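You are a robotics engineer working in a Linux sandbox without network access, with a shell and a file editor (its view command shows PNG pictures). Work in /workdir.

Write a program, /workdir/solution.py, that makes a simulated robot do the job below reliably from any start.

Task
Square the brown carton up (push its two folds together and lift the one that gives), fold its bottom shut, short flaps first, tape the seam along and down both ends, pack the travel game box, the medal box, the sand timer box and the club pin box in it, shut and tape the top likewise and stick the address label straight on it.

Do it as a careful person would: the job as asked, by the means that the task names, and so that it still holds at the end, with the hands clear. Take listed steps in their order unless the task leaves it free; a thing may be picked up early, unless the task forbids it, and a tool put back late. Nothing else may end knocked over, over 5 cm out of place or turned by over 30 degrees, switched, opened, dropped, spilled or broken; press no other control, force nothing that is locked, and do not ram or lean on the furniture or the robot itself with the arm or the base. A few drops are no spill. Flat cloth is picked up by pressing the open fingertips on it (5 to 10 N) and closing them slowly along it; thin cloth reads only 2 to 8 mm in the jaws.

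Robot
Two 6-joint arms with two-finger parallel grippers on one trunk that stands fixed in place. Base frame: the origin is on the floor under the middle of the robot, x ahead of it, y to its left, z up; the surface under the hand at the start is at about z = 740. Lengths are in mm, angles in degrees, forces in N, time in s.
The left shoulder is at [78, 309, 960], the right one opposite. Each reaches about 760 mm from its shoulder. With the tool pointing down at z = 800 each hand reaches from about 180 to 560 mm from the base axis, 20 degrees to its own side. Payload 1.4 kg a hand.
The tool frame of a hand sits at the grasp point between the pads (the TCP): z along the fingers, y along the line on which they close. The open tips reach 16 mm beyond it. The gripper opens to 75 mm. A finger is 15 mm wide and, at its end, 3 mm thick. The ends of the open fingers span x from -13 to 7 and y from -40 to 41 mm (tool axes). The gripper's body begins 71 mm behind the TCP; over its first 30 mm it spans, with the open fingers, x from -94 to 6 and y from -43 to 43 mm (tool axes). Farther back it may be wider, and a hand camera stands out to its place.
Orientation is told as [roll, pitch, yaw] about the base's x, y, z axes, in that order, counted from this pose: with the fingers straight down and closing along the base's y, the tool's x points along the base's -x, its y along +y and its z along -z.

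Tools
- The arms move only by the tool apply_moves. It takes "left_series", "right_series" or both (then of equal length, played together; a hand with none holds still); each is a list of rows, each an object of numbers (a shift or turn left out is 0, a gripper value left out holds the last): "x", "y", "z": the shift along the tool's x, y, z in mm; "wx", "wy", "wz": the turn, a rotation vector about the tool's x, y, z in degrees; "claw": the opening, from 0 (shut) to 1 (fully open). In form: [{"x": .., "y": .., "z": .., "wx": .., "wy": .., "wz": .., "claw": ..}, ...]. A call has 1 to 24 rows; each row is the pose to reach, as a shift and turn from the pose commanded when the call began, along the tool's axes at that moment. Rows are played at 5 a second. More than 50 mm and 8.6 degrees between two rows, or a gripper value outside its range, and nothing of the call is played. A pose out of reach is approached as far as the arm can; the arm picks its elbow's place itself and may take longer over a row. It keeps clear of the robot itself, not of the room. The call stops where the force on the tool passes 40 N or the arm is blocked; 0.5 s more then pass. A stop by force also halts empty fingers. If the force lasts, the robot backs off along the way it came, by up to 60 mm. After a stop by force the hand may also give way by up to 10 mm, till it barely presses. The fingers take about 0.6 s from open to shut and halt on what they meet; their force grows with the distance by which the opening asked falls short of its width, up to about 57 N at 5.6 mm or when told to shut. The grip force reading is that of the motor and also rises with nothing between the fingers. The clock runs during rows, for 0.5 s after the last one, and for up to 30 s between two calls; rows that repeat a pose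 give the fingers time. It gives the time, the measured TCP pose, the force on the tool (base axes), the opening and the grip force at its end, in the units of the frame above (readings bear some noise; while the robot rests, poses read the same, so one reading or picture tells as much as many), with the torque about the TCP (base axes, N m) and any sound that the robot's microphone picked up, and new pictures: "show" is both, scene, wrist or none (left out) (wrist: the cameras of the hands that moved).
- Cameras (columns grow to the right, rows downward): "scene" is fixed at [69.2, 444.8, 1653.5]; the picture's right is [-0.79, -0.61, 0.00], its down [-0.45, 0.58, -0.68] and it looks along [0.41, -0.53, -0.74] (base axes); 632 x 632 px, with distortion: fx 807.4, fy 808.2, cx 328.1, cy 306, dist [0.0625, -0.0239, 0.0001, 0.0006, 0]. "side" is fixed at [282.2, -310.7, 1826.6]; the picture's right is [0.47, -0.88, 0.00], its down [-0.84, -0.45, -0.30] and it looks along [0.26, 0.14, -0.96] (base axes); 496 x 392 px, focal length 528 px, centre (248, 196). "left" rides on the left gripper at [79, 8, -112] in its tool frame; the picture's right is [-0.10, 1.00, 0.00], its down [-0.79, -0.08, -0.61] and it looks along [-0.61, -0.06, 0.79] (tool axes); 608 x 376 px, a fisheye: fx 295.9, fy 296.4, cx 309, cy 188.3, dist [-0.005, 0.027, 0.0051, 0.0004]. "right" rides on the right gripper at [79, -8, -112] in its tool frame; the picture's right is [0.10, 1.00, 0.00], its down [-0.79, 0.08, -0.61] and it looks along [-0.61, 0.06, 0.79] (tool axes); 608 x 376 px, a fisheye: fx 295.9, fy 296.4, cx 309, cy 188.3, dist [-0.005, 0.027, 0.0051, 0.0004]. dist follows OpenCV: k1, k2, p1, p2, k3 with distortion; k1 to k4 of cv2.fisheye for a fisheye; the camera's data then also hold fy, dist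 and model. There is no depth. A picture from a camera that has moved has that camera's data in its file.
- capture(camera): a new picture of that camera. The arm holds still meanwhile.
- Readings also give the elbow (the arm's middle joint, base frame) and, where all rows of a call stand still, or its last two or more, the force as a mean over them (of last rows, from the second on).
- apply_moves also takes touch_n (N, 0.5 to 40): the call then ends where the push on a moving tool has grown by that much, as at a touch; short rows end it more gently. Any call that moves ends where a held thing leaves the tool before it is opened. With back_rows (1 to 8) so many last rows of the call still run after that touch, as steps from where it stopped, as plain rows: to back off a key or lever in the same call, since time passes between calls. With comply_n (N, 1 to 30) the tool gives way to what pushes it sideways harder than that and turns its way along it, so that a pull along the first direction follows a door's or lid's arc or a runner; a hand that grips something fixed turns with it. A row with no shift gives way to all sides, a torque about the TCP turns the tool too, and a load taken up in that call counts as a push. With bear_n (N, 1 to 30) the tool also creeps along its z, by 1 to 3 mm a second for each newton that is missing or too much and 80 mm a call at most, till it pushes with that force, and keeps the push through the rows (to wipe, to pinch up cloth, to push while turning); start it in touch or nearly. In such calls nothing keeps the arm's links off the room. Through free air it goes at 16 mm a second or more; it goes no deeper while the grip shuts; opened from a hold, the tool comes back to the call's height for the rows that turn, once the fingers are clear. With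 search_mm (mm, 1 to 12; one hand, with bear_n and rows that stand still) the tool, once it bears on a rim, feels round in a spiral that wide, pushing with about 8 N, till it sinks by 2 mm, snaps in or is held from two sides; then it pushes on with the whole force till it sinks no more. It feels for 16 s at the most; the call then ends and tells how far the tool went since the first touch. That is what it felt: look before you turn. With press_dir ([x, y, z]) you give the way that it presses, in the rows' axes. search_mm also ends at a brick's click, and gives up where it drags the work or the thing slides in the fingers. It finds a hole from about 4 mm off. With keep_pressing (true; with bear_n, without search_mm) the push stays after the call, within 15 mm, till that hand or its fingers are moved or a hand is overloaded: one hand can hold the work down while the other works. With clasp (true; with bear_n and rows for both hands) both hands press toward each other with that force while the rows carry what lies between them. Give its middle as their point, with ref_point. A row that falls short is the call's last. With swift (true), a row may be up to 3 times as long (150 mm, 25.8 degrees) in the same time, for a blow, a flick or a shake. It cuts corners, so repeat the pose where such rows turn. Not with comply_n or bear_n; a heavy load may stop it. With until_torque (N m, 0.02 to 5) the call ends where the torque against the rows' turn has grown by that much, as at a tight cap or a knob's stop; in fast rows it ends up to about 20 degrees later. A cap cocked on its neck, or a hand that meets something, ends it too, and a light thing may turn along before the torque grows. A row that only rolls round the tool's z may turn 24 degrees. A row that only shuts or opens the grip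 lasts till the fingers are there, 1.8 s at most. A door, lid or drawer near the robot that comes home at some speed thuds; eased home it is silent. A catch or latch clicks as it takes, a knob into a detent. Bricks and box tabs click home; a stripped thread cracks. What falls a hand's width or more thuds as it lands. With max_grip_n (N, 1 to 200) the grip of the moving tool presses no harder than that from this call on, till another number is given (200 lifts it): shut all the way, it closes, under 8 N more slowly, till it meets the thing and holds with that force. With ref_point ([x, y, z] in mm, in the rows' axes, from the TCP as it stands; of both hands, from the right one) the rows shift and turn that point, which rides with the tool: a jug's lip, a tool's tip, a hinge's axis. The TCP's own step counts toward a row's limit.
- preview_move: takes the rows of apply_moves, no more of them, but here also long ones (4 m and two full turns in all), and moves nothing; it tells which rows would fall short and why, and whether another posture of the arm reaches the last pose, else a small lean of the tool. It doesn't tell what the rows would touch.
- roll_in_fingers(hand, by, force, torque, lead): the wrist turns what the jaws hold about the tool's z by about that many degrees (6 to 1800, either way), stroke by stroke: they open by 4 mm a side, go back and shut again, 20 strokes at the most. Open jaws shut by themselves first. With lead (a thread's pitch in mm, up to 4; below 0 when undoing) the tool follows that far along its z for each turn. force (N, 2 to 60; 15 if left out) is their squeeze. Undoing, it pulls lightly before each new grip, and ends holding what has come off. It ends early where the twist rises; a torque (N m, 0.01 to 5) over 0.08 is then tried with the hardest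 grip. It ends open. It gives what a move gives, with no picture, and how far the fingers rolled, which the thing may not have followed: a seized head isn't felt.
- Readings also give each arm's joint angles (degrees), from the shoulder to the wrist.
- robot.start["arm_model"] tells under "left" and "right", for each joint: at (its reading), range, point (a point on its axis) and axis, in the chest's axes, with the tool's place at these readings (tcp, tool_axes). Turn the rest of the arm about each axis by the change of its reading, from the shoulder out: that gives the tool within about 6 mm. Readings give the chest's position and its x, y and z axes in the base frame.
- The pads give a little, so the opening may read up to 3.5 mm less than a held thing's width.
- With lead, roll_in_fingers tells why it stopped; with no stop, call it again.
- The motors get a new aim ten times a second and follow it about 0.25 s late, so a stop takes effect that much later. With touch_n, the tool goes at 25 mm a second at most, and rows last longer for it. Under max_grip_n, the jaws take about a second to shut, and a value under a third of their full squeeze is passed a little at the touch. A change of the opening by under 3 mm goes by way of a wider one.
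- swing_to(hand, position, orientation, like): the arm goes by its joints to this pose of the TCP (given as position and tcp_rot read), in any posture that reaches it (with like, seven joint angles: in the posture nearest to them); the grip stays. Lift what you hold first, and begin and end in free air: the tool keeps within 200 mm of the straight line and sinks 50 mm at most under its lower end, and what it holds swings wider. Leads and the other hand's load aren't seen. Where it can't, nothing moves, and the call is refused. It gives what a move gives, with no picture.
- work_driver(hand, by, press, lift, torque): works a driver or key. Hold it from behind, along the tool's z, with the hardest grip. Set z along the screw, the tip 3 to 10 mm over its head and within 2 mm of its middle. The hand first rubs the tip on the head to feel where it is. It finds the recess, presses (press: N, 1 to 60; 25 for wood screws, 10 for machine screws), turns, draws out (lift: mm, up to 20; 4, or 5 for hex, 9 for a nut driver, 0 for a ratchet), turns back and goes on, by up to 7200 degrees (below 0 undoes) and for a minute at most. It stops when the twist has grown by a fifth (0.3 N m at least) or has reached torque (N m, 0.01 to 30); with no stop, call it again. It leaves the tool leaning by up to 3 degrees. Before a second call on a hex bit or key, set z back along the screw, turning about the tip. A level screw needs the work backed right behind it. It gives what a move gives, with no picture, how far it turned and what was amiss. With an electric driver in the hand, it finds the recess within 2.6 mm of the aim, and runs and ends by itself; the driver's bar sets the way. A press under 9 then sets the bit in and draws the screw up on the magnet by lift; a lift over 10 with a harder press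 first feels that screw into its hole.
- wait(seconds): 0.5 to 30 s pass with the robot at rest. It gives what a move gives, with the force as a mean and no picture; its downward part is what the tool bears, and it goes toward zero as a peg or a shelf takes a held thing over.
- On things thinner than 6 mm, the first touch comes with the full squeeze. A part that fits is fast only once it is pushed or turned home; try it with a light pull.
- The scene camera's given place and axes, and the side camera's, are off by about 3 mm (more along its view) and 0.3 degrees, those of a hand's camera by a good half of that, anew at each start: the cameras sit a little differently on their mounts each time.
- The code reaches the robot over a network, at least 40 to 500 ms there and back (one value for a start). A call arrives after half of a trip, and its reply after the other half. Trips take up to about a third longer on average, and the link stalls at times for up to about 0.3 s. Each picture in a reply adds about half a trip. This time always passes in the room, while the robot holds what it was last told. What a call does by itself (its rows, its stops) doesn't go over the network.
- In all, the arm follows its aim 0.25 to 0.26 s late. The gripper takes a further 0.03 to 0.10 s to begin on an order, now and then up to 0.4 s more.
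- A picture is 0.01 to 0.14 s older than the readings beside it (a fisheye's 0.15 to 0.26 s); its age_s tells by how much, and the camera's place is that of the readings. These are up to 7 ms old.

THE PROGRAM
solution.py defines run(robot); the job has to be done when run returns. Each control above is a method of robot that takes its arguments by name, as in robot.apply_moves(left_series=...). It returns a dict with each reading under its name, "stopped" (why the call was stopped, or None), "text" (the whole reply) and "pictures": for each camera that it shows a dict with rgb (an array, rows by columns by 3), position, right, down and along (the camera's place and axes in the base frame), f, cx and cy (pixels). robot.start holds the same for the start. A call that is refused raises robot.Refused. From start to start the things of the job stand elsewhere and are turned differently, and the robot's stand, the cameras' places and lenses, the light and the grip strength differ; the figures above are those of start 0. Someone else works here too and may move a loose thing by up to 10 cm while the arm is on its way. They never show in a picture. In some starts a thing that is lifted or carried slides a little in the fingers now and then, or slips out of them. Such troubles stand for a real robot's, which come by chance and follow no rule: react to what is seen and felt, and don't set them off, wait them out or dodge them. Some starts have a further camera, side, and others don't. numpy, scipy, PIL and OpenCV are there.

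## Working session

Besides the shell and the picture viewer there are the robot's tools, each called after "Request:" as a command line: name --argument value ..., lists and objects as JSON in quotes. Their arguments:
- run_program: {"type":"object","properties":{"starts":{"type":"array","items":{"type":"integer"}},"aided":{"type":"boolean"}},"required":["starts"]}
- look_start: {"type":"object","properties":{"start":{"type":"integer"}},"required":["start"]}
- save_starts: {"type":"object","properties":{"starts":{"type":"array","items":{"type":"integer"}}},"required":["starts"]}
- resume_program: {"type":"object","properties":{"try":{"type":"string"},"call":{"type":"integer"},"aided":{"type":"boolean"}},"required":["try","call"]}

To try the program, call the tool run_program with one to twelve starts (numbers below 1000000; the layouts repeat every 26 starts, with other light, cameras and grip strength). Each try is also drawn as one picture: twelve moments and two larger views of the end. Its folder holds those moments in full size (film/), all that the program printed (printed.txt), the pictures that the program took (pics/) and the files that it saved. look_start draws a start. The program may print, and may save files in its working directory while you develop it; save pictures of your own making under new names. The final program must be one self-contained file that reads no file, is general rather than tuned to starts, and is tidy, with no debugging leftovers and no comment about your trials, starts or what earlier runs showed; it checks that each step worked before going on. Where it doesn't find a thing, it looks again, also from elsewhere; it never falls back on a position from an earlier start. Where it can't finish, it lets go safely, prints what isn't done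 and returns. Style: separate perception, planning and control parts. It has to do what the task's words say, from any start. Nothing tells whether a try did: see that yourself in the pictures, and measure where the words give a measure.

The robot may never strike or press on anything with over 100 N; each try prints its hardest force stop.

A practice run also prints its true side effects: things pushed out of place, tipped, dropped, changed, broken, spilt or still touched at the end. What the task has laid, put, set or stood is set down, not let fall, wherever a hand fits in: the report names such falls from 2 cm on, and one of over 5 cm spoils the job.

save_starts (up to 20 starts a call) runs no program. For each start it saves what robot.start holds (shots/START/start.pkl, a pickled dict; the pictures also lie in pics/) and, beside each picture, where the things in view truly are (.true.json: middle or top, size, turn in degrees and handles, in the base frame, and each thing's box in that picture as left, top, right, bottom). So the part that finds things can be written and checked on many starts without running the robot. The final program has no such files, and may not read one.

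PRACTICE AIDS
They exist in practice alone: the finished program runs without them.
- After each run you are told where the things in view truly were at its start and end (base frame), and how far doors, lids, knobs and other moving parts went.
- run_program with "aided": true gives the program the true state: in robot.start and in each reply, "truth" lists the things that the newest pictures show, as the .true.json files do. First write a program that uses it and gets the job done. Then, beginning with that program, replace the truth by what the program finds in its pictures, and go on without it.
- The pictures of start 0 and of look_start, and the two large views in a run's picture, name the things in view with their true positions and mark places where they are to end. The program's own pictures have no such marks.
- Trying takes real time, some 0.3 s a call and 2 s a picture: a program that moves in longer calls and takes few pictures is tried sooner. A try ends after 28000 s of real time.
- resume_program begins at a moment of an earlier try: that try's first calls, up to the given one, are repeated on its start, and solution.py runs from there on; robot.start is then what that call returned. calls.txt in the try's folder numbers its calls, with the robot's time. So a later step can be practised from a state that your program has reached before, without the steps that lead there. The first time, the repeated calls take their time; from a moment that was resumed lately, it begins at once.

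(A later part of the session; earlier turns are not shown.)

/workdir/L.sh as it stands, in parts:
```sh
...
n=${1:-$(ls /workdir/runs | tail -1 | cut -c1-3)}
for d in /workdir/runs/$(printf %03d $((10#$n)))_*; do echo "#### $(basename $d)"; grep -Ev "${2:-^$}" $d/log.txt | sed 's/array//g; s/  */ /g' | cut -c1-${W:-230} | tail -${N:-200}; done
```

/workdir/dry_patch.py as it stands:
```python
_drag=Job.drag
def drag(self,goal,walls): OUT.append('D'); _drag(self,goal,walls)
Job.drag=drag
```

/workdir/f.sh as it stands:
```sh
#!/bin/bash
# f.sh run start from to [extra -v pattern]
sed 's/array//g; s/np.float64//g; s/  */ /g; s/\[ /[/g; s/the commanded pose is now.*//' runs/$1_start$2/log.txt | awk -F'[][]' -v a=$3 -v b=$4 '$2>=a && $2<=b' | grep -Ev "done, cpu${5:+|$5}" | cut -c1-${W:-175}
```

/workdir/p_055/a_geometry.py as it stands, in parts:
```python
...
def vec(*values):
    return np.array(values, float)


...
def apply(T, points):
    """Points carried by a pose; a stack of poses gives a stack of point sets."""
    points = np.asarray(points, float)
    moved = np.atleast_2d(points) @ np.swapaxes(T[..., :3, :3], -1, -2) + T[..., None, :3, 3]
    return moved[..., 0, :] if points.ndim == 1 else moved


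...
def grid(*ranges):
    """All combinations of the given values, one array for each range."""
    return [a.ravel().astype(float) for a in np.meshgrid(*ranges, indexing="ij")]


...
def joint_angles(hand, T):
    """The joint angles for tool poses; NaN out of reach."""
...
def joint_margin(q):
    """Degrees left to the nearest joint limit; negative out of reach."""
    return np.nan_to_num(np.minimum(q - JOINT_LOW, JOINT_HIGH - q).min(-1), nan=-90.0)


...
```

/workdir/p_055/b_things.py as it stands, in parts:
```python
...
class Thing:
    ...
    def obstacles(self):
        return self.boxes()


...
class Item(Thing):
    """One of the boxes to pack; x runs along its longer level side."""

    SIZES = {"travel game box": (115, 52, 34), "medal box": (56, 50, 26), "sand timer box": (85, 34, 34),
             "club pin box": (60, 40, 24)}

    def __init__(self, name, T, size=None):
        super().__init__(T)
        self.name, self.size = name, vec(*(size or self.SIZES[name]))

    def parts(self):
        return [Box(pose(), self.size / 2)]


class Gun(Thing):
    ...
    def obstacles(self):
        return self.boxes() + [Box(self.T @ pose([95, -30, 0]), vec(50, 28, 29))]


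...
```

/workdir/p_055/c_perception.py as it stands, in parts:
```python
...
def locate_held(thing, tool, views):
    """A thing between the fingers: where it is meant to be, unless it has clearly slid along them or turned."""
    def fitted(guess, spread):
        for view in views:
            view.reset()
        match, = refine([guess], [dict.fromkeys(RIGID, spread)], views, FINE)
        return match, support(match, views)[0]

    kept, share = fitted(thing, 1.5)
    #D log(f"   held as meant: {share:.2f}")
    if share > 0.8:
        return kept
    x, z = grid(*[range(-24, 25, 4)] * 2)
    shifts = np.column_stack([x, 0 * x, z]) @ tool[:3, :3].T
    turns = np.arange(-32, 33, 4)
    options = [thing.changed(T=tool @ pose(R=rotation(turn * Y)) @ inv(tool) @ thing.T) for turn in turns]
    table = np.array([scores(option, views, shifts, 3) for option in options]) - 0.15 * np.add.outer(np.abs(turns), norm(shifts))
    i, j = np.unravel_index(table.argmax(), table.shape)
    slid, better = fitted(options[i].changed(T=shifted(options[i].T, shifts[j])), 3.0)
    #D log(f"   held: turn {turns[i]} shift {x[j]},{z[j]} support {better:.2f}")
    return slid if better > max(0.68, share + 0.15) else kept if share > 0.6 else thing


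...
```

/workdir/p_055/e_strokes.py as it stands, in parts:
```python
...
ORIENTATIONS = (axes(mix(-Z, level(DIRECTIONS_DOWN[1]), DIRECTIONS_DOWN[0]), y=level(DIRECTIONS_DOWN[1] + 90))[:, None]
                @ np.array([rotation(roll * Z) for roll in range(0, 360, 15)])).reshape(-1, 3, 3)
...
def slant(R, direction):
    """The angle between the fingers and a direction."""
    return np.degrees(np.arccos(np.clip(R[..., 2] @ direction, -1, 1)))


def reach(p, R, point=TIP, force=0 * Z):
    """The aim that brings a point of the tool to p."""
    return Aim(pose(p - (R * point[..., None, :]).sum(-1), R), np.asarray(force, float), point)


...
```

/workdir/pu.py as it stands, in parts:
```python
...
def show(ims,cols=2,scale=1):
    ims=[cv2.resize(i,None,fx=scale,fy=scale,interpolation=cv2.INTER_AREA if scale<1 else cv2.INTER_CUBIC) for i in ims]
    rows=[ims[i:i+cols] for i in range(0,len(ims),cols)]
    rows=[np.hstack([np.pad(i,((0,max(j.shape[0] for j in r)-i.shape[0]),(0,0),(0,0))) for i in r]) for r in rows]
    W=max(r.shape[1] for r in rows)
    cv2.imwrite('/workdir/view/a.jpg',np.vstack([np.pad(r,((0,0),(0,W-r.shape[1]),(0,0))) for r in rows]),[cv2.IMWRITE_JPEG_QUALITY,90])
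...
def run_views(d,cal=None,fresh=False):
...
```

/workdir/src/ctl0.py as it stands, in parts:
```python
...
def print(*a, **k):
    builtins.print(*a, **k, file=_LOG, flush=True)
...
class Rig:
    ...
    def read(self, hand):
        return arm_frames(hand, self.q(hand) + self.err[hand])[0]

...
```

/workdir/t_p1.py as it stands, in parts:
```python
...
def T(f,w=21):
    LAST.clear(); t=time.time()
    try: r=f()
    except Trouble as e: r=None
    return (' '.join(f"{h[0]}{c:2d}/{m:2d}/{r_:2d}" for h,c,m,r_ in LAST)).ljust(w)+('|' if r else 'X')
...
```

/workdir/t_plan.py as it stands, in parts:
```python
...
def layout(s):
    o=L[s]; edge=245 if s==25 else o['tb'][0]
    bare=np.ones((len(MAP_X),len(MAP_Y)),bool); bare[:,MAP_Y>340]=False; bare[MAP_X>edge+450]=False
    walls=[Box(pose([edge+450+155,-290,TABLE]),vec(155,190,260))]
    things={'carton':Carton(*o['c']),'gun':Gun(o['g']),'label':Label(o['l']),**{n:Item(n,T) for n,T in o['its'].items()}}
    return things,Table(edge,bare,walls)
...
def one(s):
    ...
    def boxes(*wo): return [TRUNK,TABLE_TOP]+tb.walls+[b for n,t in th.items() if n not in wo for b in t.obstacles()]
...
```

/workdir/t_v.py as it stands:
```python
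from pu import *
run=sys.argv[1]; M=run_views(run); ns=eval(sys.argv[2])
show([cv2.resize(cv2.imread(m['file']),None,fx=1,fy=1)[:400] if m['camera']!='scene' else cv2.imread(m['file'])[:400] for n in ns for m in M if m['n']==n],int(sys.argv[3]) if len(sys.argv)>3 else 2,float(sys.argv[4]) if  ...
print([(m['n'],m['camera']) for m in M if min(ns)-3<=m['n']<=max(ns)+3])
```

```bash
cd /workdir; ls runs | tail -8; ls runs/055_start28; grep -l "held thing" runs/*/calls.txt runs/*/log.txt runs/*/printed.txt 2>/dev/null | tr '\n' ' '; echo; grep -h "held thing" runs/0[45]*/log.txt | cut -c1-220 | head -20; sed -n '330,340p' runs/055_start28/calls.txt | cut -c1-200
```

```text
054_start27
054_start30
054_start32
054_start37
055_start27
055_start28
055_start32
055_start42
calls.txt
film
film.png
log.txt
pics
printed.txt
solution.py
steps.pkl
views.pkl
runs/049_start27/log.txt runs/054_start27/log.txt runs/054_start30/log.txt runs/054_start37/log.txt runs/055_start27/log.txt runs/055_start28/log.txt runs/055_start32/log.txt runs/055_start42/log.txt 
[140] TEXT ['stopped in row 2 (right hand): the held thing left the tool; the commanded pose is now the measured one']
[140] TROUBLE fold_short_flaps:2307 > crease:2296 > move:1859 > play:1825 > send:1843 stopped in row 2 (right hand): the held thing left the tool; the commanded pose is now the measured one
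[263] TEXT ['stopped in row 2 (right hand): the held thing left the tool; the commanded pose is now the measured one']
[265] TEXT ['stopped in row 2 (right hand): the held thing left the tool; the commanded pose is now the measured one']
[267] TEXT ['stopped in row 2 (right hand): the held thing left the tool; the commanded pose is now the measured one']
[285] TEXT ['stopped in row 2 (right hand): the held thing left the tool; the commanded pose is now the measured one']
[287] TEXT ['stopped in row 2 (right hand): the held thing left the tool; the commanded pose is now the measured one']
[395] TEXT ['stopped in row 2 (right hand): the held thing left the tool; the commanded pose is now the measured one']
[415] TEXT ['stopped in row 2 (right hand): the held thing left the tool; the commanded pose is now the measured one']
[336] TEXT ['stopped in row 2 (right hand): the held thing left the tool; the commanded pose is now the measured one']
[150] TEXT ['stopped in row 2 (right hand): the held thing left the tool; the commanded pose is now the measured one']
[167] TEXT ['stopped in row 2 (right hand): the held thing left the tool; the commanded pose is now the measured one']
[169] TEXT ['stopped in row 2 (right hand): the held thing left the tool; the commanded pose is now the measured one']
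[171] TEXT ['stopped in row 2 (right hand): the held thing left the tool; the commanded pose is now the measured one']
[644] TEXT ['stopped in row 2 (right hand): the held thing left the tool; the commanded pose is now the measured one']
[646] TEXT ['stopped in row 2 (right hand): the held thing left the tool; the commanded pose is now the measured one']
[664] TEXT ['stopped in row 2 (right hand): the held thing left the tool; the commanded pose is now the measured one']
[34] TEXT ['stopped in row 4 (left hand): the held thing left the tool; the commanded pose is now the measured one']
[34] TROUBLE square:2309 > lay_out:2257 > clear:2233 > shift:2219 > pick:2173 > move:1961 > play:1926 > send:1944 stopped in row 4 (left hand): the held thing left the tool; the commanded pose is now the measured one
[204] TEXT ['stopped in row 2 (right hand): the held thing left the tool; the commanded pose is now the measured one']
330 608.2 s capture
331 608.7 s capture
332 610.0 s apply_moves
333 611.1 s apply_moves
334 612.7 s apply_moves
335 614.8 s apply_moves
336 616.5 s apply_moves
337 616.8 s capture
338 623.9 s apply_moves
339 625.1 s apply_moves
340 626.5 s apply_moves
```

```bash
cd /workdir; for s in 27 28 32 42; do echo == $s; grep -h "held\|width\|seen" runs/055_start$s/log.txt | grep -v "truth" | cut -c1-90 | tr '\n' ';' | sed 's/   */ /g; s/held as meant/ham/g'; echo; done
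```

```text
== 27
[31] width 51.7 52.0;[34] ham: 1.00;[150] TEXT ['stopped in row 2 (right hand): the held thing left the tool; the commanded po;[167] TEXT ['stopped in row 2 (right hand): the held thing left the tool; the commanded po;[169] TEXT ['stopped in row 2 (right hand): the held thing left the tool; the commanded po;[171] TEXT ['stopped in row 2 (right hand): the held thing left the tool; the commanded po;[248] width 22.0 22.0;[251] ham: 0.90;[285] width 21.7 22.0;[287] ham: 0.72;[287] held: turn 12 shift 0.0,12.0 support 0.66;[290] ham: 0.83;[324] ham: 0.73;[324] held: turn 12 shift 0.0,12.0 support 0.68;[424] width 51.7 52.0;[427] ham: 1.00;[444] width 52.1 52.0;[451] ham: 1.00;[470] width 49.4 50.0;[473] ham: 1.00;[491] width 49.4 50.0;[498] ham: 1.00;[519] width 32.7 34.0;[522] ham: 0.98;[540] width 33.1 34.0;[546] ham: 1.00;[566] width 39.1 40.0;[573] ham: 1.00;[644] TEXT ['stopped in row 2 (right hand): the held thing left the tool; the commanded po;[646] TEXT ['stopped in row 2 (right hand): the held thing left the tool; the commanded po;[664] TEXT ['stopped in row 2 (right hand): the held thing left the tool; the commanded po;[742] width 21.7 22.0;[744] ham: 0.82;[747] ham: 0.93;[775] ham: 0.34;[775] held: turn 16 shift 4.0,20.0 support 0.72;[788] width 22.0 22.0;[791] ham: 0.88;
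== 28
[33] width 51.8 52.0;[34] TEXT ['stopped in row 4 (left hand): the held thing left the tool; the commanded pose;[34] TROUBLE square:2309 > lay_out:2257 > clear:2233 > shift:2219 > pick:2173 > move:1961 ;[58] width 51.8 52.0;[61] ham: 1.00;[80] width 49.3 50.0;[83] ham: 1.00;[204] TEXT ['stopped in row 2 (right hand): the held thing left the tool; the commanded po;[224] TEXT ['stopped in row 2 (right hand): the held thing left the tool; the commanded po;[300] width 22.0 22.0;[303] ham: 0.92;[335] width 21.7 22.0;[337] ham: 0.62;[337] held: turn 0 shift 0.0,0.0 support 0.71;[338] TEXT ['stopped in row 24 (right hand): the held thing left the tool; the commanded p;[338] TROUBLE tape:2507 > lay_tape:2526 > _spy_travel:2691 > travel:1996 > play:1926 > sen;[378] FAILED attempt:2640 > recover:2631 > search:2123 Trouble('the tape gun is not to be ;
== 32
[31] width 51.9 52.0;[34] ham: 0.28;[34] held: turn 8 shift 4.0,24.0 support 0.70;[69] width 49.2 50.0;[72] ham: 0.71;[72] held: turn 0 shift -4.0,8.0 support 0.98;[187] TEXT ['stopped in row 2 (right hand): the held thing left the tool; the commanded po;[204] TEXT ['stopped in row 2 (right hand): the held thing left the tool; the commanded po;[205] TEXT ['stopped in row 2 (right hand): the held thing left the tool; the commanded po;[205] TROUBLE fold_short_flaps:2474 > crease:2463 > move:1965 > play:1926 > send:1944 stop;[283] width 21.9 22.0;[286] ham: 0.85;[353] width 21.9 22.0;[355] ham: 0.79;[355] held: turn 12 shift 0.0,12.0 support 0.55;[358] ham: 0.40;[358] held: turn 0 shift 8.0,4.0 support 0.94;
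== 42
[33] width 51.8 52.0;[36] ham: 0.69;[36] held: turn 0 shift -4.0,12.0 support 1.00;[52] width 32.6 34.0;[55] ham: 1.00;[171] TEXT ['stopped in row 2 (right hand): the held thing left the tool; the commanded po;[190] TEXT ['stopped in row 2 (right hand): the held thing left the tool; the commanded po;[192] TEXT ['stopped in row 2 (right hand): the held thing left the tool; the commanded po;[267] width 21.8 22.0;[270] ham: 0.83;[304] width 21.8 22.0;[306] ham: 0.74;[306] held: turn 0 shift 0.0,4.0 support 0.88;[309] ham: 0.91;[342] ham: 0.85;[443] width 51.8 52.0;[446] ham: 1.00;[464] width 51.8 52.0;[470] ham: 1.00;[489] width 49.6 50.0;[492] ham: 1.00;[511] width 49.6 50.0;[517] ham: 0.98;[536] width 32.9 34.0;[539] ham: 1.00;[556] width 32.9 34.0;[563] ham: 1.00;[587] width 38.9 40.0;[594] ham: 1.00;[668] TEXT ['stopped in row 2 (right hand): the held thing left the tool; the commanded po;[686] TEXT ['stopped in row 2 (right hand): the held thing left the tool; the commanded po;[687] TEXT ['stopped in row 2 (right hand): the held thing left the tool; the commanded po;[687] TROUBLE fold_short_flaps:2474 > crease:2463 > move:1965 > play:1926 > send:1944 stop;[690] TEXT ['stopped in row 3 (right hand): the held thing left the tool; the commanded po;[792] width 21.8 22.0;[794] ham: 0.84;[797] ham: 0.89;[827] ham: 0.87;[845] width 21.8 22.0;[848] ham: 0.96;
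```

```bash
cd /workdir; for s in 27 28 32 42; do echo == $s; grep -h "seen" runs/055_start$s/log.txt | sed 's/array//g; s/   */ /g' | awk -F'[][]' '{print}' | cut -c1-150 | grep -v "0\.[0-4] *-\?0\.[0-9] *-\?0\.[0-9] 1\. \]" | head -12; done; python3 t_v.py 055_start28 '[337,339,340,341,342]' 3 0.6 2>&1 | tail -2; ls runs/055_start28/pics | tail -42 | head -8 | tr '\n' ' '
```

```text
== 27
[34] truth ['[378.0, 250.0, 802.0] -90.0'] seen (([382.3, 249.8, 800.6]), ([0.9, 0.1, 0.3, 1. ]), ([ 0.4, -0.5, 0.2]))
[251] truth [] seen (([ 468.3, -595.6, 816. ]), ([-0.6, -0.6, -1.4, 1. ]), ([-0.2, 1.8, -0.8]))
[287] truth [] seen (([ 470.3, -594.5, 820.5]), ([-0. , 0.6, -0.6, 1. ]), ([ 0.2, -0.7, -0.7]))
[290] truth [] seen (([ 536.6, -376.6, 1002.8]), ([-0.1, 0.4, 0.2, 1. ]), ([ 0.1, 0.1, -0.3]))
[324] truth [] seen (([ 468.5, -594.5, 815.9]), ([-0.4, -0.1, -0.2, 1. ]), ([-0.2, -0.2, 0.1]))
[427] truth ['[333.0, 1.0, 797.0] -165.0'] seen (([338.8, 0.1, 799.3]), ([-0.5, -0.1, -0.6, 1. ]), ([0.3, 0.6, 0. ]))
[451] truth ['[395.0, -209.0, 955.0] 128.0'] seen (([ 401.2, -208.6, 955.1]), ([-0. , 0.1, -1.2, 1. ]), ([ 0.1, -0.5, -0. ]))
[473] truth ['[335.0, 2.0, 797.0] -149.0'] seen (([339.6, 0.1, 796.9]), ([ 0.9, -0.1, -0.3, 1. ]), ([ 0.2, 0.5, -0. ]))
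[498] truth ['[393.0, -204.0, 952.0] 128.0'] seen (([ 397.3, -202. , 952.2]), ([ 0.7, -0.1, -1. , 1. ]), ([ 0.1, 0.4, -0.4]))
[522] truth ['[397.0, 43.0, 802.0] 45.0'] seen (([400.5, 40. , 802.5]), ([-0.4, 0.2, -0.7, 1. ]), ([0.1, 0.6, 0.2]))
[546] truth ['[394.0, -208.0, 957.0] -53.0'] seen (([ 399.3, -206.7, 952.8]), ([ 0.4, -0.1, 0.7, 1. ]), ([ 0.3, 1. , -0.4]))
[573] truth ['[394.0, -208.0, 956.0] 127.0'] seen (([ 400. , -206.9, 952.2]), ([0.4, 0. , 0.5, 1. ]), ([ 0.3, 0.4, -0.6]))
== 28
[61] truth ['[504.0, 245.0, 800.0] -89.0'] seen (([507.3, 247.5, 796.2]), ([ 1.6, -0.1, 0.6, 1. ]), ([-0. , -1.2, 0.2]))
[83] truth ['[352.0, 277.0, 791.0] -59.0'] seen (([358. , 275.9, 793.2]), ([-0.4, -0. , -0.9, 1. ]), ([-0.2, -0.2, 0.2]))
[303] truth [] seen (([ 409.1, -570.2, 814.7]), ([-0.4, -0.2, -0.8, 1. ]), ([-0.2, 0.8, -0.5]))
[337] truth [] seen (([ 411.9, -571.6, 818.6]), ([-0.4, -0.2, -0.3, 1. ]), ([ 0.2, -0.4, 0.1]))
[378] FAILED attempt:2640 > recover:2631 > search:2123 Trouble('the tape gun is not to be seen')
== 32
[34] truth ['[437.0, 249.0, 799.0] -62.0'] seen (([434.1, 244.5, 776.2]), ([ -0.1, 2. , -24.8, 1. ]), ([ 2.2, -7.2, -0.5]))
[72] truth ['[540.0, 262.0, 801.0] -90.0'] seen (([534.5, 268.6, 789.4]), ([ 5.7, -1. , -7.7, 1. ]), ([ 0.1, -0.4, -0.1]))
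[286] truth [] seen (([ 468.1, -571.2, 815.3]), ([-0.3, -0.1, -0.6, 1. ]), ([-0.1, 0.7, -0.2]))
[355] truth [] seen (([ 475.6, -564.9, 817.2]), ([-0.6, -0.1, -0.4, 1. ]), ([ 0.1, -0.3, 0. ]))
[358] truth [] seen (([ 544.4, -388.8, 997.2]), ([-9.6, -0.6, -2.3, 1. ]), ([-0.7, 3.2, 1.7]))
== 42
[36] truth ['[309.0, 216.0, 796.0] -91.0'] seen (([307.8, 220.8, 791.4]), ([ 4.9, 0.2, -9.5, 1. ]), ([-0.4, -0.3, -1.4]))
[55] truth ['[434.0, 297.0, 800.0] 150.0'] seen (([434. , 300.4, 800.1]), ([-0.2, 0. , -1.7, 1. ]), ([0.2, 0.4, 0.2]))
[270] truth [] seen (([ 469.1, -570.4, 816.6]), ([-0. , -0.2, -1.1, 1. ]), ([-0.2, 0.8, 0. ]))
[306] truth [] seen (([ 468.4, -572.5, 822.7]), ([ 0.1, 0.8, -1. , 1. ]), ([ 0.7, -0.6, -0.5]))
[309] truth [] seen (([ 531.7, -379.4, 1005. ]), ([-0.5, -0.5, -0.2, 1. ]), ([-0.2, 0.4, 0.6]))
[342] truth [] seen (([ 466.6, -574.4, 810.4]), ([-0.4, -1. , -0.9, 1. ]), ([-0.1, 0.1, 1. ]))
[446] truth ['[326.0, -1.0, 799.0] -149.0'] seen (([319.2, 0.6, 798.8]), ([ 0.3, -0. , -1.3, 1. ]), ([ 0.1, 0. , -0.1]))
[470] truth ['[414.0, -209.0, 953.0] 128.0'] seen (([ 402.5, -211. , 953.5]), ([ 0.4, 0. , -1.1, 1. ]), ([ 0.3, -0.3, -0. ]))
[492] truth ['[287.0, -3.0, 800.0] 91.0'] seen (([278.6, -1.3, 796.9]), ([ 1.3, 0.2, -0.5, 1. ]), ([ 0.1, 0.6, -0.1]))
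[517] truth ['[413.0, -206.0, 951.0] -51.0'] seen (([ 399.9, -206.3, 950.9]), ([ 0.8, -0.2, -1. , 1. ]), ([-0.3, 0.6, 0. ]))
[539] truth ['[306.0, -1.0, 803.0] 31.0'] seen (([299.5, -0.6, 801.3]), ([ 1. , 0.5, -0.7, 1. ]), ([0.3, 0.3, 0.2]))
[563] truth ['[410.0, -202.0, 952.0] -51.0'] seen (([ 398.3, -204.6, 951.3]), ([ 0.4, -0.1, -1. , 1. ]), ([ 0.2, 0.2, -0. ]))
[(337, 'right')]
379_right.json 379_right.png 380_scene.json 380_scene.png 381_side.json 381_side.png 382_left.json 382_left.png 
```

```bash
cd /workdir; W=150 ./f.sh 055 32 28 37; W=150 ./f.sh 055 32 66 75; cat pu.py | head -40; python3 t_v.py 055_start32 '[28,29,34,67,68,72]' 3 0.6
```

```text
[28] locate 1.3 [535.6 16.5 757. ] 87.8 support 0.68/108 tint 0.78 {}
[28] truth ['[531.0, 16.0, 757.0] -95.0']
[28] learnt [535.7 16.7 757. ] 87.4 0.69 []
[30] pick miss [1.3 0.8 -1.9]
[31] width 51.9 52.0
[34] held as meant: 0.28
[34] held: turn 8 shift 4.0,24.0 support 0.70
[34] truth ['[437.0, 249.0, 799.0] -62.0'] seen (([434.1, 244.5, 776.2]), ([-0.1, 2. , -24.8, 1. ]), ([2.2, -7.2, -0.5]))
[68] pick miss [0.4 -0.5 0.5]
[69] width 49.2 50.0
[72] held as meant: 0.71
[72] held: turn 0 shift -4.0,8.0 support 0.98
[72] truth ['[540.0, 262.0, 801.0] -90.0'] seen (([534.5, 268.6, 789.4]), ([5.7, -1. , -7.7, 1. ]), ([0.1, -0.4, -0.1]))
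[75] put miss [5.8 0.9 10.2]
import sys,os,json,glob,pickle,time
def log(*a): print(*a)
for _f in sorted(glob.glob('/workdir/p/[a-y]_*.py')): exec(compile(open(_f).read().replace('#D ','' if os.environ.get('D') and _f[11] in os.environ['D'] else '#'),_f,'exec'))
np.set_printoptions(precision=1,suppress=True,linewidth=180)
def show(ims,cols=2,scale=1):
    ims=[cv2.resize(i,None,fx=scale,fy=scale,interpolation=cv2.INTER_AREA if scale<1 else cv2.INTER_CUBIC) for i in ims]
    rows=[ims[i:i+cols] for i in range(0,len(ims),cols)]
    rows=[np.hstack([np.pad(i,((0,max(j.shape[0] for j in r)-i.shape[0]),(0,0),(0,0))) for i in r]) for r in rows]
    W=max(r.shape[1] for r in rows)
    cv2.imwrite('/workdir/view/a.jpg',np.vstack([np.pad(r,((0,0),(0,W-r.shape[1]),(0,0))) for r in rows]),[cv2.IMWRITE_JPEG_QUALITY,90])
def overlay(v,things,zoom=1,mask=True,tag=''):
    im=cv2.resize(v.rgb[:,:,::-1].copy(),None,fx=zoom,fy=zoom,interpolation=cv2.INTER_CUBIC)
    if mask:
        cs,_=cv2.findContours(np.uint8(v.blind),cv2.RETR_LIST,cv2.CHAIN_APPROX_SIMPLE); cv2.drawContours(im,[(c*zoom).astype(np.int32) for c in cs],-1,(255,255,0),1)
    for t in things:
        if t is None: continue
        for u in (v.project(outline(t,v).points)+.5)*zoom-.5:
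            if np.abs(u).max()<3000: cv2.circle(im,(int(u[0]*8),int(u[1]*8)),7,(255,0,255),-1,cv2.LINE_AA,3)
    cv2.putText(im,str(tag),(4,16),0,.55,(0,0,255),2)
    return im
def start_views(s,cams=('scene','side','left','right')):
    S=pickle.load(open(f'/workdir/shots/{s}/start.pkl','rb')); cal=Calibration()
    J={h:np.delete(S[h+'_joint angles'],2) for h in HANDS}
    return [View(c,S['pictures'][c],J,{h:(75,np.zeros((0,4))) for h in HANDS},cal) for c in cams]
def start_truth(s):
    T={}
    for c in ('scene','side','left','right'): T.update({t['name']:t for t in json.load(open(f'/workdir/shots/{s%26}/pics/000_{c}.true.json'))['things']})
    return T
def true_place(T,n):
    if n not in T: return None
    t=T[n]; c=vec(*t['centre']); yaw=t['yaw']
    if n=='brown carton': c=c+75*level(yaw)
    if n=='address label': yaw+=90
    return c,yaw
def err(thing,T,n):
    if thing is None: return 'NONE'.ljust(12)
    p=true_place(T,n)
    if p is None: return '?'.ljust(12)
    d=thing.centre-p[0]; return f"{d[0]:3.0f},{d[1]:3.0f},{wrap(thing.yaw-p[1],180 if 'box' in n else 360):3.0f} "
def run_views(d,cal=None,fresh=False):
[(27, 'scene'), (28, 'left'), (34, 'left'), (43, 'scene'), (44, 'left'), (50, 'scene'), (51, 'side'), (52, 'left'), (53, 'right'), (56, 'scene'), (57, 'side'), (58, 'left'), (59, 'right'), (62, 'scene'), (63, 'left'), (72, 'left')]
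```

View /workdir/view/a.jpg

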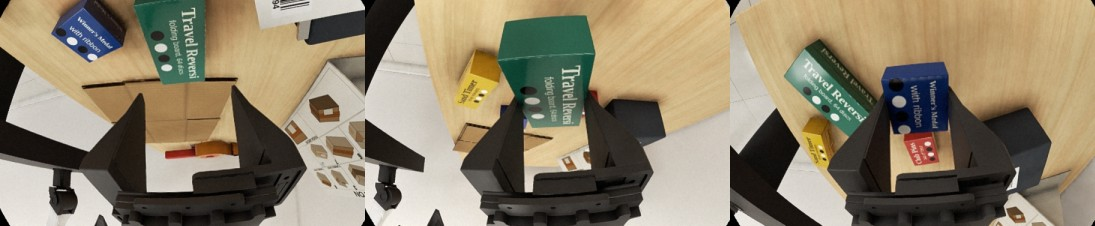

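```bash
cd /workdir; cat t_v.py | head -20; sed -n '40,70p' pu.py; W=170 ./f.sh 055 32 36 64 | grep -v "truth" | head -14
```

```text
from pu import *
run=sys.argv[1]; M=run_views(run); ns=eval(sys.argv[2])
show([cv2.resize(cv2.imread(m['file']),None,fx=1,fy=1)[:400] if m['camera']!='scene' else cv2.imread(m['file'])[:400] for n in ns for m in M if m['n']==n],int(sys.argv[3]) if len(sys.argv)>3 else 2,float(sys.argv[4]) if len(sys.argv)>4 else 1)
print([(m['n'],m['camera']) for m in M if min(ns)-3<=m['n']<=max(ns)+3])
def run_views(d,cal=None,fresh=False):
    d=glob.glob(f'/workdir/runs/{d}*')[0]; out=[]; f=open(d+'/views.pkl','rb'); metas=[]
    while True:
        try: metas.append(pickle.load(f))
        except EOFError: break
    files=sorted(p for p in glob.glob(d+'/pics/*.png') if not os.path.basename(p).startswith('000'))
    files.sort(key=lambda p:int(os.path.basename(p).split('_')[0]))
    for m,p in zip(metas,files[-len(metas):] if len(files)>=len(metas) else files):
        assert p.endswith(m['camera']+'.png'),(p,m['camera']); m['file']=p
    return metas
def load_view(m,cal=None):
    if cal is None: cal=Calibration(); cal.errors,cal.firmness=m["errors"][0].copy(),m["errors"][1].astype(float); cal.accept()
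    d=json.load(open(m['file'][:-4]+'.json')); d['rgb']=cv2.imread(m['file'])[:,:,::-1].copy()
    return View(m['camera'],d,m['joints'],m['shapes'],cal)
def cached44(s):
    o=pickle.load(open('/workdir/cache44.pkl','rb'))[s]; M=run_views(f'044_start{s}'); cal=Calibration(); cal.errors=o['err']; V=[load_view(m,cal) for m in M]
    for v,e in zip(V,o['own']): v.own_error=e; v.update()
    return V,Carton(0,0,0).changed(T=o['c']),Gun(o['g']),Label(o['l'])
def exec_dev():
    for _f in sorted(glob.glob('/workdir/p/[a-y]_*.py')): exec(compile(open(_f).read().replace('#D ',''),_f,'exec'),globals())

def meta(run,n): return [m for m in run_views(run) if m['n']==n][0]
def pic(run,n): return cv2.imread(meta(run,n)['file'])
def views_at(run,n):
    M=run_views(run); first=[m for m in M if m['n']==n][0]['first']; M=[m for m in M if m['first']==first]
    v=load_view(M[0]); return [v]+[load_view(m,v.calibration) for m in M[1:]]
def state(run,n):
    src=open('/workdir/p/z_dev.py').read(); exec(src[src.index('def _unpack'):src.index('def run(')],globals())
    return _unpack(pickle.load(open(glob.glob(f'/workdir/runs/{run}*')[0]+'/steps.pkl','rb'))[n])[1]
[39] put miss [8.6 -3.1 10.7]
[44] locate 1.3 [442.3 248.9 757. ] 122.4 support 0.38/113 tint 0.72 {}
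[44] locate 1.0 [461.8 225.1 757. ] 124.0 support 0.50/124 tint 0.58 {}
[44] TROUBLE square:2309 > lay_out:2257 > clear:2233 > shift:2221 > observe:2104 the travel game box is not where it was
[53] locate 1.3 [450. -253. 746.1] -100.1 support 0.89/451 tint 1.00 {'skew': 2}
[53] learnt [449.9 -253.4 746.1] -100.3 0.91 [2]
[59] locate 1.3 [434.8 261. 757. ] 119.8 support 0.87/173 tint 0.88 {}
[59] learnt [434.3 261.5 757. ] 119.8 0.87 []
[59] place (([405., -205.]), -52) (([405., -175.]), -95) (([449.9, -253.4]), -100)
[63] locate 1.3 [448. 58.4 753. ] 101.0 support 0.82/82 tint 0.85 {}
[63] learnt [448.1 58.9 753. ] 101.4 0.82 []
```

```bash
cd /workdir; for d in runs/04[5-9]* runs/05*; do n=$(grep -c "   width" $d/log.txt 2>/dev/null); [ "${n:-0}" -gt 0 ] && echo "$(basename $d) picks $n slid $(grep -c 'held: turn' $d/log.txt) slipped $(grep 'TROUBLE\|FAILED' $d/log.txt | grep -v crease | grep -c 'slipped\|held thing')"; done | tr '\n' ';'; python3 - <<'E'
from pu import *
M=run_views('055_start28')
ims=[]
for m in M:
    if 340<m['n']<=378 and m['camera'] in('side','right','scene'): print(m['n'],m['camera'],end='; ')
a=[m for m in M if m['n']>340]
s=[m for m in a if m['camera']=='scene'][-1]; r=[m for m in a if m['camera']=='right'][-1]; d=[m for m in a if m['camera']=='side'][-1]
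show([cv2.resize(cv2.imread(s['file'])[60:260,300:560],None,fx=2,fy=2),cv2.imread(r['file'])[:376,100:550]],2,1)
E
```

```text
045_start30 picks 4 slid 4 slipped 0;045_start33 picks 1 slid 1 slipped 0;047_start32 picks 2 slid 2 slipped 0;047_start38 picks 2 slid 2 slipped 0;047_start46 picks 2 slid 2 slipped 0;050_start30 picks 4 slid 0 slipped 0;050_start32 picks 2 slid 2 slipped 0;050_start38 picks 2 slid 0 slipped 0;054_start27 picks 1 slid 0 slipped 0;054_start30 picks 6 slid 1 slipped 0;054_start32 picks 2 slid 2 slipped 0;054_start37 picks 3 slid 1 slipped 0;055_start27 picks 12 slid 3 slipped 0;055_start28 picks 5 slid 1 slipped 2;055_start32 picks 4 slid 4 slipped 0;055_start42 picks 13 slid 2 slipped 0;346 scene; 347 side; 349 right; 351 scene; 352 side; 354 right; 355 scene; 356 side; 358 right; 361 scene; 362 side; 364 right; 365 scene; 366 side; 368 right; 371 scene; 372 side; 374 right; 375 scene; 376 side; 378 right; 
```

View /workdir/view/a.jpg

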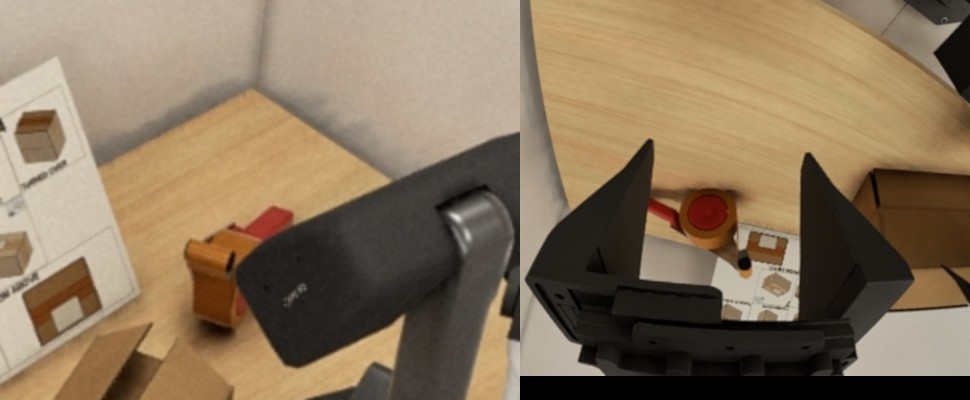

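```bash
cd /workdir; grep "done, cpu" runs/055_start42/log.txt | awk '{printf "%s/%s ", $4, $6}'; grep "done, cpu" runs/055_start42/log.txt | tail -1; cat D.sh; cat dry.py
```

```text
14/102 9/485 4/573 9/893 7/1130 4/1542 8/1763 6/1944 4/2106 4/2278 3/2377 13/2791 4/2946 4/3254 1/3309 2/3462 0/3474 [894]    done, cpu 0 wall 3474 {'apply_moves': [648, 2630.0], 'capture': [232, 520.9], 'wait': [14, 214.5]}
#!/bin/bash
# D.sh 'list': dry runs on two cores
cd /workdir; export OMP_NUM_THREADS=1
timeout 560 python3 dry.py "list(${1:-range(26)})[0::2]" > d0.txt 2>&1 &
timeout 560 python3 dry.py "list(${1:-range(26)})[1::2]" > d1.txt 2>&1; wait
sort -n d0.txt d1.txt | sed 's/  */ /g; s/<lambda>>//; s/cheapest>//g; s/Trouble//; s/(405,-205, -52)//' | cut -c1-${W:-260}
exec(open('/workdir/t_plan.py').read().split("def one(")[0])
import traceback
def log(*a):
    if VERB: print(*a)
def truth_of(n): return ''
class Mock:
    Refused=KeyError
    def __init__(s): s.start=pickle.load(open('/workdir/shots/19/start.pkl','rb')); s.state={**s.start,'stopped':None,'text':'heard rip snap'}; s.n=0; s.t=0; s.pics=0
    def apply_moves(s,**k): s.n+=1; s.t+=.7+.2*len(k.get('left_series') or k['right_series']); return s.state
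    def wait(s,seconds): s.n+=1; s.t+=seconds; return s.state
_play=Arms.play
def play(self,paths,openings=None,**o):
    _play(self,paths,openings,**o); st=self.robot.state
    for h in paths: st[h+'_joint angles']=np.insert(joint_angles(h,self.aim[h].T),2,0)
    for h,w in (openings or {}).items(): st[h+'_width']=max(w,self.robot.between.get(h,0) if w==0 else 0)
Arms.play=play
def look(self,*c,**k): self.robot.pics+=len(c); return []
Arms.look=look; Arms.feel=lambda *a:None
def observe(self,name,loose=None,cameras=('scene',*HANDS)): self.arms.look(*cameras); return 0
Workplace.observe=observe; Workplace.check_grasp=lambda s,h:None
_pick=Workplace.pick
def pick(self,name,hand,grasp,width,*a,**k):
    self.arms.robot.between={hand:width}; _pick(self,name,hand,grasp,width,*a,**k); self.arms.robot.between={}
    OUT.append(f"{name[:2]}{hand[0].upper()}")
Workplace.pick=pick
_slide=Job.slide
def slide(self,goal): OUT.append('S'+P(self.carton.T)+P(goal.T)); _slide(self,goal)
Job.slide=slide
if os.path.exists('/workdir/dry_patch.py'): exec(open('/workdir/dry_patch.py').read())
def one(s):
    global OUT
    OUT=[f'{s:2d}']; t0=time.process_time(); r=Mock(); r.between={}; job=Job(r); th,job.table=layout(s)
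    job.things={CARTON:th['carton'],GUN:th['gun'],LABEL:th['label'],**{n:th[n] for n in Item.SIZES}}
    for h in HANDS: job.arms.travel(h,Aim(Posture(h,SURVEY[h][0]).tool),UNSEEN,opening=0)
    for name,step in job.steps()[1:]:
        try: step()
        except Exception as e:
            tb=traceback.extract_tb(e.__traceback__)
            OUT.append(f'FAIL [{name}] {e!r} '+'>'.join(f"{f.name}" for f in tb[1:])+f":{tb[-1].lineno}"); break
    print(OUT[0],job.place and P(job.place.T)+P(job.spot.T),*OUT[1:],f'| {r.n} calls {r.pics} pics {r.t:.0f}s cpu {time.process_time()-t0:.0f}',flush=True); return job
VERB=len(sys.argv)>2
if __name__=='__main__':
    for s in eval(sys.argv[1]): one(s)
```

```bash
cd /workdir; for d in runs/044*; do echo -n "$(basename $d) $(stat -c %y $d/printed.txt | cut -c12-19); "; done; echo; sed -n '1,/^def one/p' t_plan.py; ./D.sh '[0,5,7,8,9,10,15,18,19,21,23,24]'
```

```text
044_start26 00:28:27; 044_start27 00:29:00; 044_start30 00:28:25; 044_start33 00:29:03; 044_start36 00:28:24; 044_start47 00:28:27; 044_start48 00:29:01; 044_start51 00:29:06; 
exec(open('t_p1.py').read().split("if __name__")[0])
L=pickle.load(open('layouts.pkl','rb'))
def layout(s):
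    o=L[s]; edge=245 if s==25 else o['tb'][0]
    bare=np.ones((len(MAP_X),len(MAP_Y)),bool); bare[:,MAP_Y>340]=False; bare[MAP_X>edge+450]=False
    walls=[Box(pose([edge+450+155,-290,TABLE]),vec(155,190,260))]
    things={'carton':Carton(*o['c']),'gun':Gun(o['g']),'label':Label(o['l']),**{n:Item(n,T) for n,T in o['its'].items()}}
    return things,Table(edge,bare,walls)
def P(T): return '(%3.0f,%4.0f,%4.0f)'%(T[0,3],T[1,3],heading(T[:3,0]))
def one(s):
 0 (435,-205, -52)(435,-175, -95) saL clL S(533,-298, -92)(513,-278, -88) D taR taR S(435,-205, -52)(435,-175, -95) D trL trR FAIL [pack the medal box] ('the right hand has no reach') pack>packing>transfer>plan:49 | 297 calls 114 pics 612s cpu 9
 5 (405,-175, -95) trL FAIL [square the carton up] ('the right hand has no reach') square>lay_out>clear>parking>transfer>plan:49 | 13 calls 4 pics 21s cpu 2
 7 (405,-175, -95) trL FAIL [square the carton up] ('the right hand has no reach') square>lay_out>clear>parking>transfer>plan:49 | 13 calls 4 pics 21s cpu 2
 8 (405,-175, -95) FAIL [square the carton up] ('the right hand has no reach') square>lay_out>clear>parking>transfer>plan:49 | 2 calls 0 pics 4s cpu 2
 9 (445,-205, -52)(445,-175, -95) trR meL saL FAIL [square the carton up] ('the right hand has no reach') square>lay_out>clear>parking>transfer>plan:49 | 36 calls 12 pics 63s cpu 2
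10 (405,-175, -95) trL clR S(491,-333, -74)(451,-313, -88) D FAIL [tape the bottom] ('the right hand has no reach') tape>ready_gun>turning_gun>transfer>plan:49 | 177 calls 60 pics 375s cpu 6
15 (405,-175, -95) trL saL D taR taR S(405,-205, -52)(405,-175, -95) D trR FAIL [pack the medal box] ('the right hand has no room or no reach') pack>packing>transfer>plan>choose:65 | 283 calls 104 pics 592s cpu 7
18 (405,-175, -85) trL meR saL clL S(531,-318, -73)(431,-278, -82) FAIL [square the carton up] ('the left hand has no room or no reach') square>lay_out>slide>slide>__init__>choose:65 | 48 calls 16 pics 84s cpu 4
19 (390,-175, -85) trL clL S(385,-260, -90)(365,-240, -88) D taR taR S(405,-205, -52)(390,-175, -85) D trL trR FAIL [pack the medal box] ('the right hand has no reach') pack>packing>transfer>plan:49 | 302 calls 114 pics 648s cpu 11
21 (390,-175, -85) FAIL [square the carton up] ('there is no room to square the carton') square>lay_out>squaring_place:259 | 2 calls 0 pics 4s cpu 3
23 (405,-175, -95) FAIL [square the carton up] ('there is no room to square the carton') square>lay_out>squaring_place:259 | 2 calls 0 pics 4s cpu 3
24 (405,-175, -95) FAIL [square the carton up] ('the right hand has no reach') square>lay_out>clear>parking>transfer>plan:49 | 2 calls 0 pics 4s cpu 2
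```

```bash
cd /workdir; cat > t_map.py <<'E'
exec(open('/workdir/t_plan.py').read().split("def one(")[0])
def draw(things,table,tag,extra=()):
    im=np.full((280,520,3),255,np.uint8)
    px=lambda p:(int((420-p[1])*.42),int((820-p[0])*.42))
    cv2.line(im,px((table.edge,420)),px((table.edge,-800)),(0,0,0),1)
    for x in range(300,801,100): cv2.line(im,px((x,420)),px((x,-800)),(225,225,225),1); cv2.putText(im,str(x),px((x,420)),0,.3,(90,90,90),1)
    for y in range(-700,401,100): cv2.line(im,px((200,y)),px((820,y)),(225,225,225) if y else (150,150,150),1)
    col={'travel game box':(0,150,0),'medal box':(255,0,0),'sand timer box':(0,200,220),'club pin box':(0,0,255),'carton':(40,90,150),'gun':(0,120,255),'label':(0,0,0)}
    def box(b,c):
        x,y,z=grid((-1,1),(-1,1),(-1,1)); pts=np.array([px(p) for p in apply(b.T,np.column_stack([x,y,z])*b.half)])
        if b.round: cv2.circle(im,px(b.T[:3,3]),int(b.half[0]*.42),c,1)
        else: cv2.polylines(im,[cv2.convexHull(pts)],True,c,1)
    for n,t in things.items():
        for b in (t.obstacles() if n!='gun' else t.boxes()): box(b,col.get(n,(0,0,0)))
    for b in table.walls: box(b,(120,120,120))
    for b in extra: box(b,(255,0,255))
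    cv2.putText(im,str(tag),(480,20),0,.7,(0,0,0),2); return im
if __name__=='__main__': show([draw(*layout(s),s) for s in eval(sys.argv[1])],3,1)
E
python3 t_map.py '[0,5,7,8,9,10,15,18,19,21,23,24]'; python3 - <<'E'
exec(open('/workdir/t_plan.py').read().split("def one(")[0])
R=ORIENTATIONS
for z in (755,):
  for lo,hi in((0,1),(0,31),(31,56),(56,71)):
    Rs=R[(slant(R,-Z)>=lo)&(slant(R,-Z)<hi)]; out=[]
    for y in (-700,-600,-500,-400,-300,-200,-100,0,100):
        xs=[x for x in range(300,860,10) if (joint_margin(joint_angles('right',reach(vec(x,y,z),Rs).T))>5).sum()>=(3 if hi>1 else 1)]
        out.append(max(xs) if xs else 0)
    print(lo,hi,out)
E
```

```text
0 1 [420, 520, 560, 590, 600, 590, 560, 520, 420]
0 31 [590, 650, 690, 720, 730, 720, 690, 650, 590]
31 56 [670, 730, 760, 780, 790, 780, 760, 730, 670]
56 71 [710, 760, 800, 820, 820, 820, 800, 760, 710]
```

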